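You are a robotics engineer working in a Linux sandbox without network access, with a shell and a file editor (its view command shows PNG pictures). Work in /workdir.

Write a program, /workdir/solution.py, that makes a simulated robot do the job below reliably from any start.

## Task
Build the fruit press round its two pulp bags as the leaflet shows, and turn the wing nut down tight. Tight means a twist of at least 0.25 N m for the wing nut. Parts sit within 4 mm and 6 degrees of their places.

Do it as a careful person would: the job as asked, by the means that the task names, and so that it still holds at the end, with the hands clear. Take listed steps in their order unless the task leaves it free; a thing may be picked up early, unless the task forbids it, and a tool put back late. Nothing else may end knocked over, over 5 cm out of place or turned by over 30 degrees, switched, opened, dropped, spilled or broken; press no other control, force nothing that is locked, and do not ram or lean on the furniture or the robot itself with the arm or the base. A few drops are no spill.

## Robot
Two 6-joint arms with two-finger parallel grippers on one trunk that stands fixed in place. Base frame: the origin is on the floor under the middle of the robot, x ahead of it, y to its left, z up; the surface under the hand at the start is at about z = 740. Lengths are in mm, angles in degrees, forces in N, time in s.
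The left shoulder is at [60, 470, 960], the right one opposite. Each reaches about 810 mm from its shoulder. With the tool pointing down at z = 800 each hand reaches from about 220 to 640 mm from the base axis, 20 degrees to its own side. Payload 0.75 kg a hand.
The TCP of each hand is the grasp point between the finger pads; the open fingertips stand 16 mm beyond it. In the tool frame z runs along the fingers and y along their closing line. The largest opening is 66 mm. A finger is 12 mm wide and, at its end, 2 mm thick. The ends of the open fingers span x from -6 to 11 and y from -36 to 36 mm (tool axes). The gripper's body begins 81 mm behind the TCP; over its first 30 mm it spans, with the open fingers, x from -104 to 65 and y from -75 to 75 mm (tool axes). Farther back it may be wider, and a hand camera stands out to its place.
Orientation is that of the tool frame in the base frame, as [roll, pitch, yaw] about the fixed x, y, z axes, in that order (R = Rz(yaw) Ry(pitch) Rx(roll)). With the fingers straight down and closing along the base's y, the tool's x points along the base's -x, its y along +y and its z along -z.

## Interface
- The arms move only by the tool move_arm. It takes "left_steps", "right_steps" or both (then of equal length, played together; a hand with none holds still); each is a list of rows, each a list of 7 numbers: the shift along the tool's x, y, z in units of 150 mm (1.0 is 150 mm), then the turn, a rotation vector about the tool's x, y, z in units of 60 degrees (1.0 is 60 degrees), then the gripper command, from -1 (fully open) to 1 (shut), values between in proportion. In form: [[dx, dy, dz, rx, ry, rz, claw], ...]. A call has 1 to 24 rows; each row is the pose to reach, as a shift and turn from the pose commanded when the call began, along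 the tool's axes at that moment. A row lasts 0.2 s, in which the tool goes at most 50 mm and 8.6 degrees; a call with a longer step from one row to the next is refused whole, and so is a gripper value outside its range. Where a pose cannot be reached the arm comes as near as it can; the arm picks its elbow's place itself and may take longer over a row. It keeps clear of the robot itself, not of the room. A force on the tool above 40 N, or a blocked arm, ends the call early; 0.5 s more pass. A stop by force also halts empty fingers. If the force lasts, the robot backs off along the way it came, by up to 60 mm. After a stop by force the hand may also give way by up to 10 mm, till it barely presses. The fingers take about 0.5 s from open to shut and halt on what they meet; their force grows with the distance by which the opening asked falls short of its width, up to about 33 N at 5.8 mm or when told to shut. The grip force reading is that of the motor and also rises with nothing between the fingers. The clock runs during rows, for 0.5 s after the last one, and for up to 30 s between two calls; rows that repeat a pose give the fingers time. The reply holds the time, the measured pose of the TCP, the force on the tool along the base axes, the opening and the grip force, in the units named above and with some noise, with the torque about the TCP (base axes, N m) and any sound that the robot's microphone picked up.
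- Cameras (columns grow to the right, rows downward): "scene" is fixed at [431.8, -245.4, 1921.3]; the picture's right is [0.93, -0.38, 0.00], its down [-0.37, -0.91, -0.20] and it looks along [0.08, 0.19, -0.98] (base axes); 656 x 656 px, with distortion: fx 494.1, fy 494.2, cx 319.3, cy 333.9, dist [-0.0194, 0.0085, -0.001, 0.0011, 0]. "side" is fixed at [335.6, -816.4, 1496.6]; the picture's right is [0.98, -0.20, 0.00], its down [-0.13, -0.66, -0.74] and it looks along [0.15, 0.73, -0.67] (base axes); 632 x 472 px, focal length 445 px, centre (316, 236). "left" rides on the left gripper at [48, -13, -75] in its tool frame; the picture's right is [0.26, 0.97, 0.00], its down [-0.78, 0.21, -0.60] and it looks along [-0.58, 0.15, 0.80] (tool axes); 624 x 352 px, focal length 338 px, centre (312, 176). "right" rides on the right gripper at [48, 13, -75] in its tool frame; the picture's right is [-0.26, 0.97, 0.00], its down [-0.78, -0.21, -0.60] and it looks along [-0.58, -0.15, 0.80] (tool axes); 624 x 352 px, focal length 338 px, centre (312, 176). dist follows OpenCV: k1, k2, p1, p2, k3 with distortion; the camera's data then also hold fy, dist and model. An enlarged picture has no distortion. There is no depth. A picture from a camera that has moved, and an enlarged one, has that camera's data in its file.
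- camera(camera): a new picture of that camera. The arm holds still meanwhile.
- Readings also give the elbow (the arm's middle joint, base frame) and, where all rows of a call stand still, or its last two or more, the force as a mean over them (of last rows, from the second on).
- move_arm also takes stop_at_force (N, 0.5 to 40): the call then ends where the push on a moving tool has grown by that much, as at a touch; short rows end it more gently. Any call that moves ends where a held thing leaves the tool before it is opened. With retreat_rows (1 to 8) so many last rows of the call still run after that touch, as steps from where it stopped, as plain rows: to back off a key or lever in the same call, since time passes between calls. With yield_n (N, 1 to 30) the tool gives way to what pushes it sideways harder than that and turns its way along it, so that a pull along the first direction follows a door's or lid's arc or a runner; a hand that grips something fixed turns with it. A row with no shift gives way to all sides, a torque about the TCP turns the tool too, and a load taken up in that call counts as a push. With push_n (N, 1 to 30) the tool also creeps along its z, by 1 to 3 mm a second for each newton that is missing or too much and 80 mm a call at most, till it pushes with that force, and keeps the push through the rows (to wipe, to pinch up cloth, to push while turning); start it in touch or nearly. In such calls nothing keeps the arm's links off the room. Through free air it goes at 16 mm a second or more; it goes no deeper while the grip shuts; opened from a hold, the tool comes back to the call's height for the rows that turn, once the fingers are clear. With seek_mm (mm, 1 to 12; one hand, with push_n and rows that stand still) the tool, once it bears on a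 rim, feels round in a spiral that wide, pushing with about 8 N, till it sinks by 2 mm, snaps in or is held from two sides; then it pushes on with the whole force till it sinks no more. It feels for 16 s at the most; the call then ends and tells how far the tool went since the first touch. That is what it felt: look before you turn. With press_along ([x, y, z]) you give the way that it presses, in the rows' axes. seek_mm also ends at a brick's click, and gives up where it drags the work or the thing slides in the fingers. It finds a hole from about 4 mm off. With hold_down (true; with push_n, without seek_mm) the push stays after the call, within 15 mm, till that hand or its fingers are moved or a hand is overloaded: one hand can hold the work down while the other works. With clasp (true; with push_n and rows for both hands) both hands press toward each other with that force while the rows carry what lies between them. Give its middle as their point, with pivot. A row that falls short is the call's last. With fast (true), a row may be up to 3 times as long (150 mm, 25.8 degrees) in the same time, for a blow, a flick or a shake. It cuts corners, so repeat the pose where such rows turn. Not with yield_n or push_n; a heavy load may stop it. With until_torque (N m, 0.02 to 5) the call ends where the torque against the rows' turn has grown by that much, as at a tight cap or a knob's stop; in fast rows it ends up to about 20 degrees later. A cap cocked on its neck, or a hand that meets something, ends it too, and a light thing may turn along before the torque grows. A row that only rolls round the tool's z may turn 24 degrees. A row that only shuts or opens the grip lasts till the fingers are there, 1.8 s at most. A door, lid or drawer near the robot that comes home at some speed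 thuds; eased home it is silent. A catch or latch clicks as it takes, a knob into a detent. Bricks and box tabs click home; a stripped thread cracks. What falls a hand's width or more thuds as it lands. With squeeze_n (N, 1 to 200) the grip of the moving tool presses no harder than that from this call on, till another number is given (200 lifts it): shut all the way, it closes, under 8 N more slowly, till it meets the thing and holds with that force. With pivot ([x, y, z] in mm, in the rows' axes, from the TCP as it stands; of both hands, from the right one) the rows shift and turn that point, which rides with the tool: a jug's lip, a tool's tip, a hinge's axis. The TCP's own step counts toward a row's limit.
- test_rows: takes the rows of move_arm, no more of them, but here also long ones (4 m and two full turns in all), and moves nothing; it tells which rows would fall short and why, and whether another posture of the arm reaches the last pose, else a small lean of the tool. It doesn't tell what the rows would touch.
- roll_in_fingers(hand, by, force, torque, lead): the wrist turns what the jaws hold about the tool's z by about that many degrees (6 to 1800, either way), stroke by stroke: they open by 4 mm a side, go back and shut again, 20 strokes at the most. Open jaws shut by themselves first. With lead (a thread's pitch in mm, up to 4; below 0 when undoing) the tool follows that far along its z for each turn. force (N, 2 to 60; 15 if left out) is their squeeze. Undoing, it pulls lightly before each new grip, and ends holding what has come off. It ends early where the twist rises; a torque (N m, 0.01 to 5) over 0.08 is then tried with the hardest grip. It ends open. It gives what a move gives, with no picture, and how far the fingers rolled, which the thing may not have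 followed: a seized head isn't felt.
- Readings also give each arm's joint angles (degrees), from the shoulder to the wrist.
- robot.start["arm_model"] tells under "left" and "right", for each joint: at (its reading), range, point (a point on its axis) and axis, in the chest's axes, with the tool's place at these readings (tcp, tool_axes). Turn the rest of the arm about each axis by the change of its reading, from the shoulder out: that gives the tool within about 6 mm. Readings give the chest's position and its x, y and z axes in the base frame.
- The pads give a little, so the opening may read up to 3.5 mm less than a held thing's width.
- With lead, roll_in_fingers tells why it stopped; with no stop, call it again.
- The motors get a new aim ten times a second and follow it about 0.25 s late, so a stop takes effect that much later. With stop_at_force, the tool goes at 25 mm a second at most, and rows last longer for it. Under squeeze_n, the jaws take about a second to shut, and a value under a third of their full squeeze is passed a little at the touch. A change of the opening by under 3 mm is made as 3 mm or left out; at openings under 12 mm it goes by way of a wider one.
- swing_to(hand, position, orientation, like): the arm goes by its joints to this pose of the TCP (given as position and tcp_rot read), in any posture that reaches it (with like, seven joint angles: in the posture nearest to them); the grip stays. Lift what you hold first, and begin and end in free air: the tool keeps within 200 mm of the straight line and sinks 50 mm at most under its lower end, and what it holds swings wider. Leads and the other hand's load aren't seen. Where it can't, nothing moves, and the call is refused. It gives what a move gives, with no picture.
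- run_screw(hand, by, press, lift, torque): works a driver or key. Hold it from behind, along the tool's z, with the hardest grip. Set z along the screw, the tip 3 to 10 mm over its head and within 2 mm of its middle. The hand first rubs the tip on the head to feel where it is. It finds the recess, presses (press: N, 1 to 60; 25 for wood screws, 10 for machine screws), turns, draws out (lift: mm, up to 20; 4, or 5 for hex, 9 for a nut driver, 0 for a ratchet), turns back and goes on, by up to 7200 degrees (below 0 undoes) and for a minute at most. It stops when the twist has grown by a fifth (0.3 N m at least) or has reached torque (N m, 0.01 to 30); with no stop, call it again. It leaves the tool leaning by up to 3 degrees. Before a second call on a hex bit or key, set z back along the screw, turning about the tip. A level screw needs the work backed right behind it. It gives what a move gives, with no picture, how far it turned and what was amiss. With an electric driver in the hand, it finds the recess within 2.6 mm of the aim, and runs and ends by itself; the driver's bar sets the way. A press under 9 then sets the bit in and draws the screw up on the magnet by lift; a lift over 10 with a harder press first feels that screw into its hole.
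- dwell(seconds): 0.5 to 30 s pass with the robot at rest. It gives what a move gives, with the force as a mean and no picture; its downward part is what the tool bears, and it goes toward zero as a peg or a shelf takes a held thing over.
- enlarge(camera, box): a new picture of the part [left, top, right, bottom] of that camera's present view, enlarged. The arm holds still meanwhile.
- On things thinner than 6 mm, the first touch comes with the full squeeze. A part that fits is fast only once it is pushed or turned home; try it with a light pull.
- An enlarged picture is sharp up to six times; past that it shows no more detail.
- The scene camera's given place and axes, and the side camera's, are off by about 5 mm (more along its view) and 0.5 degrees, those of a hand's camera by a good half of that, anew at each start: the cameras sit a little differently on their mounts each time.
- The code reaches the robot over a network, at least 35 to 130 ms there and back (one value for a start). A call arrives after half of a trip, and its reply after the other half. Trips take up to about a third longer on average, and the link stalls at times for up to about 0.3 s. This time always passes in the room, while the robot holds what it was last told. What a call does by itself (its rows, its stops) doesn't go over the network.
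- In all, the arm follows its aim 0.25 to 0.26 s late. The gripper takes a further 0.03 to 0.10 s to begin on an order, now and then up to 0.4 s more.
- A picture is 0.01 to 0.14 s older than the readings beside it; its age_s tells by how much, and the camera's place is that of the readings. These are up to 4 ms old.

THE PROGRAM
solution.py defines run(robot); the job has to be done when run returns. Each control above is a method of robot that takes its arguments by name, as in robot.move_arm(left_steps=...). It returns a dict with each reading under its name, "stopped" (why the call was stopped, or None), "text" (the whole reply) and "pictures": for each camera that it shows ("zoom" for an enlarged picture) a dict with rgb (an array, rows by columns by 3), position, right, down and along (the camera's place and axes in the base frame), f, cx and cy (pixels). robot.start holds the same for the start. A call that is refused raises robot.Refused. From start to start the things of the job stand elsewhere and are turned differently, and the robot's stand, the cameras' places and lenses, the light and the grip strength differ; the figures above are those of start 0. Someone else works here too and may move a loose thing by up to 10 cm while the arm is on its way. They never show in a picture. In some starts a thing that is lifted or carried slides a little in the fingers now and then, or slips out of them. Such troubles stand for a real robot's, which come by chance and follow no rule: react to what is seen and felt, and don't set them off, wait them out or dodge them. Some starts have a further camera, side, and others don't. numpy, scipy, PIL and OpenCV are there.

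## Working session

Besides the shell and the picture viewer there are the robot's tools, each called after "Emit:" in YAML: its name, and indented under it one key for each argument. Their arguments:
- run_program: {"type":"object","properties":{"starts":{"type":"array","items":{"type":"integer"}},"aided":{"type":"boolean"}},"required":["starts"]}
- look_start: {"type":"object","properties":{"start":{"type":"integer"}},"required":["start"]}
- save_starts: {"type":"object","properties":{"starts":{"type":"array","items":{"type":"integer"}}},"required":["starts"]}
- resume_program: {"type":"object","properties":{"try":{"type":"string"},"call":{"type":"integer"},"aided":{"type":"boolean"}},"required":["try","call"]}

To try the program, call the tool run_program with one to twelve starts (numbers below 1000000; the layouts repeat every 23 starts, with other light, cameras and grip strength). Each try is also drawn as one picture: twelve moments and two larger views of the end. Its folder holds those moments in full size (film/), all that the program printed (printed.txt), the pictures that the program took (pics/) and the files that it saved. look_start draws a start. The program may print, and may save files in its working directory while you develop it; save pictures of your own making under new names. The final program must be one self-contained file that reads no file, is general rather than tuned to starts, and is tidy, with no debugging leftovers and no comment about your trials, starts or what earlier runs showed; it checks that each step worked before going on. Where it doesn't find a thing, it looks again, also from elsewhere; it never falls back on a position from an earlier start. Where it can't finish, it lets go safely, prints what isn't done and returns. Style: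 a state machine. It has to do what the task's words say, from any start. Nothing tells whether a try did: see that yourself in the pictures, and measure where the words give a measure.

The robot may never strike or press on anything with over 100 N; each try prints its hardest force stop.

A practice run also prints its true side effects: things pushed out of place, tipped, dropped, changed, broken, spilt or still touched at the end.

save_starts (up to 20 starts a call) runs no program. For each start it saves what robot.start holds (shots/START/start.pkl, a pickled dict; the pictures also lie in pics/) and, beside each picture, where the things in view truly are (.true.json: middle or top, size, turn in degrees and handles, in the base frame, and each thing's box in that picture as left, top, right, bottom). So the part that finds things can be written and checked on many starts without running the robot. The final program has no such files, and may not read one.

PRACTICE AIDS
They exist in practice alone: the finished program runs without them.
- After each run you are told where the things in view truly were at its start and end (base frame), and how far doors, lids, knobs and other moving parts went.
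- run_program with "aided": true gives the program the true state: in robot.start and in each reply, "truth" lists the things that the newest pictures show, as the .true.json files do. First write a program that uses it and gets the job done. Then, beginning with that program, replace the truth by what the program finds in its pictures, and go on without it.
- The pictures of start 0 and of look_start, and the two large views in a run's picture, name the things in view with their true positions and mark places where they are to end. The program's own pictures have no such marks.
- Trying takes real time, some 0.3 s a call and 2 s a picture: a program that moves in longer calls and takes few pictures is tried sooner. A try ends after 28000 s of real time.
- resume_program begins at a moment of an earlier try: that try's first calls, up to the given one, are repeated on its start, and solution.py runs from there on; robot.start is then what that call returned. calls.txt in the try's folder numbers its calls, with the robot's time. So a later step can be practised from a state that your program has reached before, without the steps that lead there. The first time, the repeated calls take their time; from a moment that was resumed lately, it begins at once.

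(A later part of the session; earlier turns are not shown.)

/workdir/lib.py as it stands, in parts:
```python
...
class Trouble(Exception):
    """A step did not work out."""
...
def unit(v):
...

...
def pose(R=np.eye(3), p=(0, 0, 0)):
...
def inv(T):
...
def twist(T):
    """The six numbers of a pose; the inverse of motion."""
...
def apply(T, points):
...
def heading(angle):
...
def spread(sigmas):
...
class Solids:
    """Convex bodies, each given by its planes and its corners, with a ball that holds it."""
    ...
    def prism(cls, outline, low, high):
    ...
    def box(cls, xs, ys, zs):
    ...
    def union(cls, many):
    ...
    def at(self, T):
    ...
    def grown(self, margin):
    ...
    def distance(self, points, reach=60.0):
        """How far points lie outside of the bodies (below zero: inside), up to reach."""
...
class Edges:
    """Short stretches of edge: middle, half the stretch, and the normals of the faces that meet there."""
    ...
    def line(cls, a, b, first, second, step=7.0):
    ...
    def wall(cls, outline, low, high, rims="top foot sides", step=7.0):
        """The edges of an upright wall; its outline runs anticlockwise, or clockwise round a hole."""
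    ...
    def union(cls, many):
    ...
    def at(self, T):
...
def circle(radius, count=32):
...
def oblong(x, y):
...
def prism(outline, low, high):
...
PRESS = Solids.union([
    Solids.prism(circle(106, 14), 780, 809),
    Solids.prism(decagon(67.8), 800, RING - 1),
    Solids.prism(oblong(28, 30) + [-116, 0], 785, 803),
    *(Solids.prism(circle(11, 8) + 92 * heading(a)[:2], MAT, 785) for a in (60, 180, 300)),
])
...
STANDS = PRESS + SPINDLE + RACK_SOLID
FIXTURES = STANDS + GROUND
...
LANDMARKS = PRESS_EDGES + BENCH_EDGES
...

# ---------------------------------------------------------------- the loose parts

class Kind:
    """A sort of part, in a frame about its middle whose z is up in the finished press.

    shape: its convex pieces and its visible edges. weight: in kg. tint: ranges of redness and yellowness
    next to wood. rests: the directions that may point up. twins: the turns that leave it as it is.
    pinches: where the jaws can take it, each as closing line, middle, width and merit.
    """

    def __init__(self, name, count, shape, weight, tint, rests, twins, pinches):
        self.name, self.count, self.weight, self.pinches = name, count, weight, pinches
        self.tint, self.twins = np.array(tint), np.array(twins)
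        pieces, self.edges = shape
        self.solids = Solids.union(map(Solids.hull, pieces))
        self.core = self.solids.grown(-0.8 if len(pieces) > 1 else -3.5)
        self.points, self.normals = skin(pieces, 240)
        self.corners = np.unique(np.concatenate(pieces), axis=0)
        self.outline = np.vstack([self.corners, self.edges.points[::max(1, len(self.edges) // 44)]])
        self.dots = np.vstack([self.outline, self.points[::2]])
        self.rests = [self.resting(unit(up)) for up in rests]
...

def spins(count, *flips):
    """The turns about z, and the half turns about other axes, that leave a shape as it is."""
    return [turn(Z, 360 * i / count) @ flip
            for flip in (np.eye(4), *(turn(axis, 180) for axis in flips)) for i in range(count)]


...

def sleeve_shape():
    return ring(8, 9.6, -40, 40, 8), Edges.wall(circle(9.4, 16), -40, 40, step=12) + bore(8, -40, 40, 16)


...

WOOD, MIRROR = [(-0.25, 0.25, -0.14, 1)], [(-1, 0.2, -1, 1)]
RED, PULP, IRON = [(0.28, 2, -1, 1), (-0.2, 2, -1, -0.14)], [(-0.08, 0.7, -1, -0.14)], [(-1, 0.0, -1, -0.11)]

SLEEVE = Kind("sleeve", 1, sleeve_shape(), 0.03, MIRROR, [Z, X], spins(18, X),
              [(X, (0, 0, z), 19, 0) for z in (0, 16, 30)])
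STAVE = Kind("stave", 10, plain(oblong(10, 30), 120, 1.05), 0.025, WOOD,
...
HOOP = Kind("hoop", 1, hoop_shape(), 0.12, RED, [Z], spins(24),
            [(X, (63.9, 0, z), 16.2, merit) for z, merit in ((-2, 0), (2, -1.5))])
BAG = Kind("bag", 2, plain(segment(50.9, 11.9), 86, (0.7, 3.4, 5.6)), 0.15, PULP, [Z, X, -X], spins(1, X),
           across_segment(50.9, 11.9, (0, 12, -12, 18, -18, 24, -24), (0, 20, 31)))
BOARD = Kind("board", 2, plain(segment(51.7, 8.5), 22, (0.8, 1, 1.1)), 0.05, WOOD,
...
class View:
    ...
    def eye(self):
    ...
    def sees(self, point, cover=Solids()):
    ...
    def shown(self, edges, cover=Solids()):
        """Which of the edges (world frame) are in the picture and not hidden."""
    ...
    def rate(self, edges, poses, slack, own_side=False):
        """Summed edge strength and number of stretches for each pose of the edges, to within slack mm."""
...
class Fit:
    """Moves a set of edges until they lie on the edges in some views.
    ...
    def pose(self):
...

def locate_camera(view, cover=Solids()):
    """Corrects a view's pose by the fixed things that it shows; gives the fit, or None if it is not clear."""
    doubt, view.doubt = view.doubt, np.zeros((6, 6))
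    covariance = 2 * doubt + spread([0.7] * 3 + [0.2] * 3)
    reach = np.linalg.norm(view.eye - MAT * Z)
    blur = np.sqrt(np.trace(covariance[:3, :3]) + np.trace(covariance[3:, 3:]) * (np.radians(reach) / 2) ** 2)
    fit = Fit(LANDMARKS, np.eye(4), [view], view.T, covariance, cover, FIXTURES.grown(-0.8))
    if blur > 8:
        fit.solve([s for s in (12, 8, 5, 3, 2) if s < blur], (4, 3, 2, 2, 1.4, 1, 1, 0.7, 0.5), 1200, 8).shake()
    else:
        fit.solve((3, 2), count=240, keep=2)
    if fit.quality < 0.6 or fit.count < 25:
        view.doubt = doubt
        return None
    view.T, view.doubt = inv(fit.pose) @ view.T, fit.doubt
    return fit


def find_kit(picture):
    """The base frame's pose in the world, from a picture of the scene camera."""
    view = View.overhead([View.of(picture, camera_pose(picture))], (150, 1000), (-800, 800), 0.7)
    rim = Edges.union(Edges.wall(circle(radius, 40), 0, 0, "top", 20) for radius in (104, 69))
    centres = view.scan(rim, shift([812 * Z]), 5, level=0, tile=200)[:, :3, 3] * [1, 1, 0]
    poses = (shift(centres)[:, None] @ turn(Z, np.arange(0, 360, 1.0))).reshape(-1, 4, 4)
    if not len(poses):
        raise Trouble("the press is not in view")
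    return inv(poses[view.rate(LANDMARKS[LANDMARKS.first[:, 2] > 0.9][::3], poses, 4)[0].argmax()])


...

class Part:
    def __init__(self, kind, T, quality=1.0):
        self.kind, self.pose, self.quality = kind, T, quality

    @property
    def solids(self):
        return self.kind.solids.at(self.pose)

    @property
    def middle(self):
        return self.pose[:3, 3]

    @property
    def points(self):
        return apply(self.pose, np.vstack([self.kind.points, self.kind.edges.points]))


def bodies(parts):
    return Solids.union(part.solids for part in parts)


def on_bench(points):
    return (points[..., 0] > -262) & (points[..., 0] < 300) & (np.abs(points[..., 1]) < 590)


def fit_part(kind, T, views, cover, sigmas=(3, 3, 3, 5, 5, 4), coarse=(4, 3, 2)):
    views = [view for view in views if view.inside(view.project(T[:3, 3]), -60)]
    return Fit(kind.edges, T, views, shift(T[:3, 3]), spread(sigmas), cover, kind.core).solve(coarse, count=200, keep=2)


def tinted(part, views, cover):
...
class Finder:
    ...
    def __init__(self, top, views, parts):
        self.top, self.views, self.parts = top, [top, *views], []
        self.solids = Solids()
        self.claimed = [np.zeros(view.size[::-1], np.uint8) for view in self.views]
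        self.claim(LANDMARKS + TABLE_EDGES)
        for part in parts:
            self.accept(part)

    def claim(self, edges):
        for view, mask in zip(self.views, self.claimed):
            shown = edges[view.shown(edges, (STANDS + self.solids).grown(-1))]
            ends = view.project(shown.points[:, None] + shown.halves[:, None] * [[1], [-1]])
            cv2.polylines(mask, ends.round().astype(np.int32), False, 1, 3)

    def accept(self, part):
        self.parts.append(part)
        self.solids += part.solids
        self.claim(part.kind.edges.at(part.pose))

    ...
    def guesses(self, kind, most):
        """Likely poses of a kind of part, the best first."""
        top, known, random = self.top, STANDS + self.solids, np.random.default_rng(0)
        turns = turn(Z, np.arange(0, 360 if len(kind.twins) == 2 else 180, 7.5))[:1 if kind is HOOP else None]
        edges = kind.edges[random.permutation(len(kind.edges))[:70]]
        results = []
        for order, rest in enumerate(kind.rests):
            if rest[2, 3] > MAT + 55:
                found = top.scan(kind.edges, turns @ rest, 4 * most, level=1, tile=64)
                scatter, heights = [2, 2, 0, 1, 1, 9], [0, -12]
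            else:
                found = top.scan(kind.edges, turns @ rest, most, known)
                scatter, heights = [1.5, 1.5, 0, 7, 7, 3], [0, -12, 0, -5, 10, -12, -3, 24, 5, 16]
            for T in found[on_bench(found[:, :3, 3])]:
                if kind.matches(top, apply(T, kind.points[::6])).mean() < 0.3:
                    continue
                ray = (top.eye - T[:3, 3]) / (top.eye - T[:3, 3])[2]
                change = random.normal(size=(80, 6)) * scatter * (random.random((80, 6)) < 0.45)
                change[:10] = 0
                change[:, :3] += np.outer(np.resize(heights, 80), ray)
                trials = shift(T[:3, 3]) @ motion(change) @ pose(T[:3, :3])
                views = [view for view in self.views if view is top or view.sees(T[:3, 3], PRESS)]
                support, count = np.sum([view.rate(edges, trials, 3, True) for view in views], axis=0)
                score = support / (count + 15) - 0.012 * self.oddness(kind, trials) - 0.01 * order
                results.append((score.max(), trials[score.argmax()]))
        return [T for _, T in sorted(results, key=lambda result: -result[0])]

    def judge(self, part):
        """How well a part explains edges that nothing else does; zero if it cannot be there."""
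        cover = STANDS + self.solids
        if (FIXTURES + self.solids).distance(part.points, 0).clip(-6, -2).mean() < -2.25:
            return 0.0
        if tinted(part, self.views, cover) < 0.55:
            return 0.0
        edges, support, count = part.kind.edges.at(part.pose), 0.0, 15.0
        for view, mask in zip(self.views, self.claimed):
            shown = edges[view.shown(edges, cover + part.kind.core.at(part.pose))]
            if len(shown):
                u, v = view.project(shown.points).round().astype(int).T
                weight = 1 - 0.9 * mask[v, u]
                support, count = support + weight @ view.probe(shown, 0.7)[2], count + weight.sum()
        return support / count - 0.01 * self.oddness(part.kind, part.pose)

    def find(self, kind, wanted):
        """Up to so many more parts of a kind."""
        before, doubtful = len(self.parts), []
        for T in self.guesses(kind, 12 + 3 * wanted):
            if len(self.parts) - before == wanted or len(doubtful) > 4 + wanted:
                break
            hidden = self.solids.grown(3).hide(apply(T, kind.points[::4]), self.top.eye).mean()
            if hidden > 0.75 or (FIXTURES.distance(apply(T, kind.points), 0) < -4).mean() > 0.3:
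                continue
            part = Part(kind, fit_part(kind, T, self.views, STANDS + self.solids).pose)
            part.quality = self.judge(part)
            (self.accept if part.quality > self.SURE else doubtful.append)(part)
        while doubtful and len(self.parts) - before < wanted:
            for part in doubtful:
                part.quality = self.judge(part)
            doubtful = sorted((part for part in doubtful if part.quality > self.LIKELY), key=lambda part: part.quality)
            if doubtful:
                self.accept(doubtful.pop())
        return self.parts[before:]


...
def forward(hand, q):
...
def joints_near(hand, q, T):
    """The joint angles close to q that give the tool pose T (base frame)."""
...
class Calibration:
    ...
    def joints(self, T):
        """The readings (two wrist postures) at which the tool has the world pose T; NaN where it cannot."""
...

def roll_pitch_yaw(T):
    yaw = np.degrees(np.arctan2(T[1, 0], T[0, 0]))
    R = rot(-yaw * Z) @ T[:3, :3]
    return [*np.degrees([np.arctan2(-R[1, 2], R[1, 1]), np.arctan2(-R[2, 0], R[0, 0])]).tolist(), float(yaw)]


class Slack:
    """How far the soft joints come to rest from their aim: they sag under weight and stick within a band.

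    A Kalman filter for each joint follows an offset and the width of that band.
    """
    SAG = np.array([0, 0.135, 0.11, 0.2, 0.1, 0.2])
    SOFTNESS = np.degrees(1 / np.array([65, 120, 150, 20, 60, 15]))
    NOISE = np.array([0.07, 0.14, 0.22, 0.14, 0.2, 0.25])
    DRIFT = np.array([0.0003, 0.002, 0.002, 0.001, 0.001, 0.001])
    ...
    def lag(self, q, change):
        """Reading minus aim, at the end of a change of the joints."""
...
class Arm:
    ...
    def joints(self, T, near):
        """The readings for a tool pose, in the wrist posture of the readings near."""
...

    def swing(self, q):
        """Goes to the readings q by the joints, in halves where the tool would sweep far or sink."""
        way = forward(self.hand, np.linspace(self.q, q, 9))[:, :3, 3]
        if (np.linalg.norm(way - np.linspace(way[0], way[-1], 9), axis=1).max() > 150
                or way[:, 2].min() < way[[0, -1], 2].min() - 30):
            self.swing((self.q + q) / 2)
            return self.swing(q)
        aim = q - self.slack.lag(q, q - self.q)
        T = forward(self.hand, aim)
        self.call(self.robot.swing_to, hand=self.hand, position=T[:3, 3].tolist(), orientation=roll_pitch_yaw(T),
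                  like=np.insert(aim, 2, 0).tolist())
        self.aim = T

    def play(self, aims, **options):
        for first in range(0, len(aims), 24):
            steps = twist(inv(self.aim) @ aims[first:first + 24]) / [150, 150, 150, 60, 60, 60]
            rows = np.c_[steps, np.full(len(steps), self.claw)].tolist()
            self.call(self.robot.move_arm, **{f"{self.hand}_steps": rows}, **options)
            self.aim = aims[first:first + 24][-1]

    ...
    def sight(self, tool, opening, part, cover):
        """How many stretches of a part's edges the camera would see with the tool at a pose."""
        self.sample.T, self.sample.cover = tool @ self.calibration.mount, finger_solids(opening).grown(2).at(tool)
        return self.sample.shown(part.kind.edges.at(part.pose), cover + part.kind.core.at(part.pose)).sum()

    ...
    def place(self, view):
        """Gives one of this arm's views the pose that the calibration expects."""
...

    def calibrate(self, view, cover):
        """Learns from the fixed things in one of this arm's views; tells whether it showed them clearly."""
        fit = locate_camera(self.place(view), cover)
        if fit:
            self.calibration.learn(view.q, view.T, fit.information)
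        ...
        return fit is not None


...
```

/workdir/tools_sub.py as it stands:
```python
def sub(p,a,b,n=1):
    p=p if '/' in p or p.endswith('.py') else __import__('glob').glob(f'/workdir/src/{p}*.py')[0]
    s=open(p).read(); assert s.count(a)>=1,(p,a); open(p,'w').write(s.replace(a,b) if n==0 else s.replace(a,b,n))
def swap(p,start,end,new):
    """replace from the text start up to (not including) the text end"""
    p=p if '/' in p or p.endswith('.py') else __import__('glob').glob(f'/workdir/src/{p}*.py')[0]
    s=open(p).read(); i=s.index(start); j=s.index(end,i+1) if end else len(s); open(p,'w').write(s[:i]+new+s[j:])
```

```bash
cd /workdir; cat > src/20_kit.py <<'E'


# ---------------------------------------------------------------- the bench

TABLE, MAT, RACK, FLOOR, SPINDLE_TOP = 740.0, 752.0, 776.0, 818.0, 982.0
MAT_OUTLINE = oblong(330, 860) + [-50, 0]
SOCKETS = [oblong(39.4, 19.2) + [38.2 + x, 258.2 + y] for x in (-33, 33) for y in range(-92, 93, 46)]

GROUND = Solids.box((-255, 600), (-590, 590), (TABLE - 40, TABLE)) + Solids.prism(MAT_OUTLINE, TABLE - 10, MAT)
RACK_SOLID = Solids.union(Solids.prism(outline, MAT - 10, RACK) for outline in SOCKETS)
BENCH = GROUND + RACK_SOLID
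BENCH_EDGES = Edges.union([Edges.wall(MAT_OUTLINE, 0, MAT, "top", 16),
                           *(Edges.wall(outline, 0, RACK, "top", 14) for outline in SOCKETS)])
TABLE_EDGES = Edges.wall(oblong(900, 1180) + [195, 0], 0, TABLE, "top", 30)
E
python - <<'E'
from tools_sub import *
sub('25','# ---------------------------------------------------------------- the loose parts','# ---------------------------------------------------------------- the parts')
sub('25','''    pinches: where the jaws can take it, each as closing line, middle, width and merit.
    """

    def __init__(self, name, count, shape, weight, tint, rests, twins, pinches):
        self.name, self.count, self.weight, self.pinches = name, count, weight, pinches
''','''    pinches: where the jaws can take it, each as closing line, middle, width and merit; the fingers
    may lean about the closing line by any multiple of lean.
    """

    def __init__(self, name, count, shape, weight, tint, rests, twins, pinches, lean=10):
        self.name, self.count, self.weight, self.pinches, self.lean = name, count, weight, pinches, lean
''')
sub('25','''def spins(count, *flips):''','''class Part:
    def __init__(self, kind, T, quality=1.0):
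        self.kind, self.pose, self.quality = kind, T, quality

    @property
    def solids(self):
        return self.kind.solids.at(self.pose)

    @property
    def core(self):
        return self.kind.core.at(self.pose)

    @property
    def edges(self):
        return self.kind.edges.at(self.pose)

    @property
    def middle(self):
        return self.pose[:3, 3]

    @property
    def points(self):
        return apply(self.pose, np.vstack([self.kind.points, self.kind.edges.points]))


def bodies(parts):
    return Solids.union(part.solids for part in parts)


def spins(count, *flips):''')
swap('35','class Part:','def on_bench','')
sub('25','''def sleeve_shape():''','''def base_shape():
    """The pan with its slotted ring and its spindle, in the world frame."""
    outer, inner = (circle(apothem / np.cos(np.radians(18)), 10) for apothem in (67.8, 52.6))
    spout = np.array([(-104, 16, 806), (-128.8, 8.1, 793.8), (-128.8, -8.1, 793.8), (-104, -16, 806)])
    pieces = [prism(circle(106, 14), 780, 809), prism(outer, 800, FLOOR), prism(circle(7.2, 12), FLOOR, SPINDLE_TOP),
              np.vstack([spout, spout * [1, 1, 0] + 785 * Z]),
              *(prism(circle(11, 8) + 92 * heading(a)[:2], MAT, 785) for a in (60, 180, 300))]
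    return pieces, Edges.union([
        Edges.wall(outer, 0, FLOOR + 1, "top"), Edges.wall(inner, 0, FLOOR - 0.3, "top"),
        Edges.wall(circle(104, 64), 0, 809, "top", 12), Edges.wall(circle(99, 64)[::-1], 0, 809, "top", 12),
        Edges.wall(circle(7, 24), FLOOR + 10, SPINDLE_TOP - 4, "sides", 10),
        *(Edges.line(a, b, Z, normal, 6) for a, b, normal in zip(spout, spout[1:], (Y, -X, -Y)))])


def sleeve_shape():''')
sub('25','''WOOD, MIRROR =''','''def bag_corners():
    """Pinches for a bag that has fallen over; they hold by friction alone."""
    ends = [((-13.5, 0, 43), (19.5, 0, z), -7) for z in (19, 12)]
    ends += [((13, y, 43), (-19.5, y, 17), -7) for y in (-20, 20)]
    for angle, slant, z in itertools.product((48, 56), (26, 36), (-25, 0, 25)):
        x, y, _ = 50.9 * heading(angle)
        ends.append(((x - 31.4, y, z), (-19.5, y - (x - 11.9) * np.tan(np.radians(slant)), z), -slant / 5))
    return [(unit(b - a), (a + b) / 2, np.linalg.norm(b - a) + 2, merit)
            for a, b, merit in ((np.array(a), np.array(b), merit) for a, b, merit in ends)]


WOOD, MIRROR =''')
sub('25','''SLEEVE = Kind("sleeve", 1, sleeve_shape(), 0.03, MIRROR, [Z, X], spins(18, X),
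              [(X, (0, 0, z), 19, 0) for z in (0, 16, 30)])''','''BASE = Kind("base", 1, base_shape(), 1.0, RED, [], spins(1), [])
SLEEVE = Kind("sleeve", 1, sleeve_shape(), 0.03, MIRROR, [Z, X], spins(18, X),
              [(X, (0, 0, z), 19, 0) for z in (0, 14, 24, 31)], 90)''')
sub('25','(0, 20, 31)))','(0, 20, 31)) + bag_corners())')
sub('25','[(X, (63.9, 0, z), 16.2, merit) for z, merit in ((-2, 0), (2, -1.5))])','[(X, (63.9, 0, z), 16.2, merit) for z, merit in ((-1, 0), (3, -1))])')

# vision
swap('30','def locate_camera','    reach = np','''def locate_camera(view, built, cover=Solids()):
    """Corrects a view's pose by the bench and the base, the first of the built parts; gives the fit,
    or None if it is not clear."""
    doubt, view.doubt = view.doubt, np.zeros((6, 6))
    covariance = 2 * doubt + spread([0.7] * 3 + [0.2] * 3)
''')
sub('30','Fit(LANDMARKS, np.eye(4), [view], view.T, covariance, cover, FIXTURES.grown(-0.8))','Fit(BENCH_EDGES + built[0].edges, np.eye(4), [view], view.T, covariance, cover + bodies(built[1:]),\n              BENCH.grown(-0.8) + built[0].core)')
sub('30','''    return inv(poses[view.rate(LANDMARKS[LANDMARKS.first[:, 2] > 0.9][::3], poses, 4)[0].argmax()])''','''    marks = BENCH_EDGES + BASE.edges
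    return inv(poses[view.rate(marks[marks.first[:, 2] > 0.9][::3], poses, 4)[0].argmax()])''')
# finder
sub('35','self.claim(LANDMARKS + TABLE_EDGES)','self.claim(BENCH_EDGES + TABLE_EDGES, bodies(parts))')
sub('35','def claim(self, edges):','def claim(self, edges, cover):')
sub('35','view.shown(edges, (STANDS + self.solids).grown(-1))','view.shown(edges, (RACK_SOLID + cover).grown(-1))')
sub('35','self.claim(part.kind.edges.at(part.pose))','self.claim(part.edges, self.solids)')
sub('35','STANDS + self.solids','RACK_SOLID + self.solids',0)
sub('35','view.sees(T[:3, 3], PRESS)','view.sees(T[:3, 3], self.parts[0].solids)')
sub('35','(FIXTURES + self.solids)','(BENCH + self.solids)')
sub('35','(FIXTURES.distance(','((BENCH + self.parts[0].solids).distance(')
sub('35','part.kind.edges.at(part.pose)','part.edges',0)
sub('35','part.kind.core.at(part.pose)','part.core',0)
# arm
swap('45','def roll_pitch_yaw','class Slack','')
swap('45','    def swing(self, q):','    def play(','''    def swing(self, *stops):
        """Goes through the readings stops by the joints."""
        aims = [joints_near(self.hand, self.q, self.aim)]
        for before, q in zip([self.q, *stops], stops):
            aim = q - self.slack.lag(q, q - before)
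            way = forward(self.hand, np.linspace(aims[-1], aim, 41))
            steps = np.linalg.norm(twist(inv(way[:-1]) @ way[1:]).reshape(-1, 2, 3), axis=2)
            count = max((40 * steps / [46, 8]).max(), np.abs(aim - aims[-1]).max() / 12) + 0.5
            parts = np.append(np.arange(1, count) / np.ceil(count - 0.5 + 1e-6), 1).clip(max=1)
            aims += list(aims[-1] + np.outer(parts, aim - aims[-1]))
        self.play(forward(self.hand, np.array(aims[1:])))
        if np.abs(self.q - stops[-1]).max() > 12:
            self.aim = forward(self.hand, self.q)
            raise Trouble(f"the {self.hand} arm did not get where it was sent")

''')
sub('45','return self.sample.shown(part.kind.edges.at(part.pose), cover + part.kind.core.at(part.pose)).sum()','return self.sample.shown(part.edges, cover + part.core).sum()')
sub('45','def calibrate(self, view, cover):','def calibrate(self, view, built, cover=Solids()):')
sub('45','locate_camera(self.place(view), cover)','locate_camera(self.place(view), built, cover)')
E
grep -n "STANDS\|FIXTURES\|LANDMARKS\|PRESS\|RING\b" src/*.py | cut -c1-140
```

```text
src/60_cell.py:18:        self.loose, self.built, self.scene, self.stands = [], [], None, STANDS
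src/60_cell.py:69:        self.scene, self.stands = base @ camera_pose(picture), STANDS + TRUNK.at(base)
src/60_cell.py:134:            views.append(self.zoom((part.middle + RING * Z) / 2, 125, robot))
src/70_skills.py:94:    seen = cell.measure(arm.held, views, arm.tool @ shift(PAD), sigmas, STANDS + bodies(cell.built))
src/70_skills.py:112:               STANDS + bodies(cell.built) + arm.solids(arm.joints(tool_at(job.poised), sweep[0])),
src/70_skills.py:142:    return cell.measure(part, cell.press_views(part), shift(part.middle), (3, 3, 5, 3, 3, 4), STANDS + bodies(cell.buil
```

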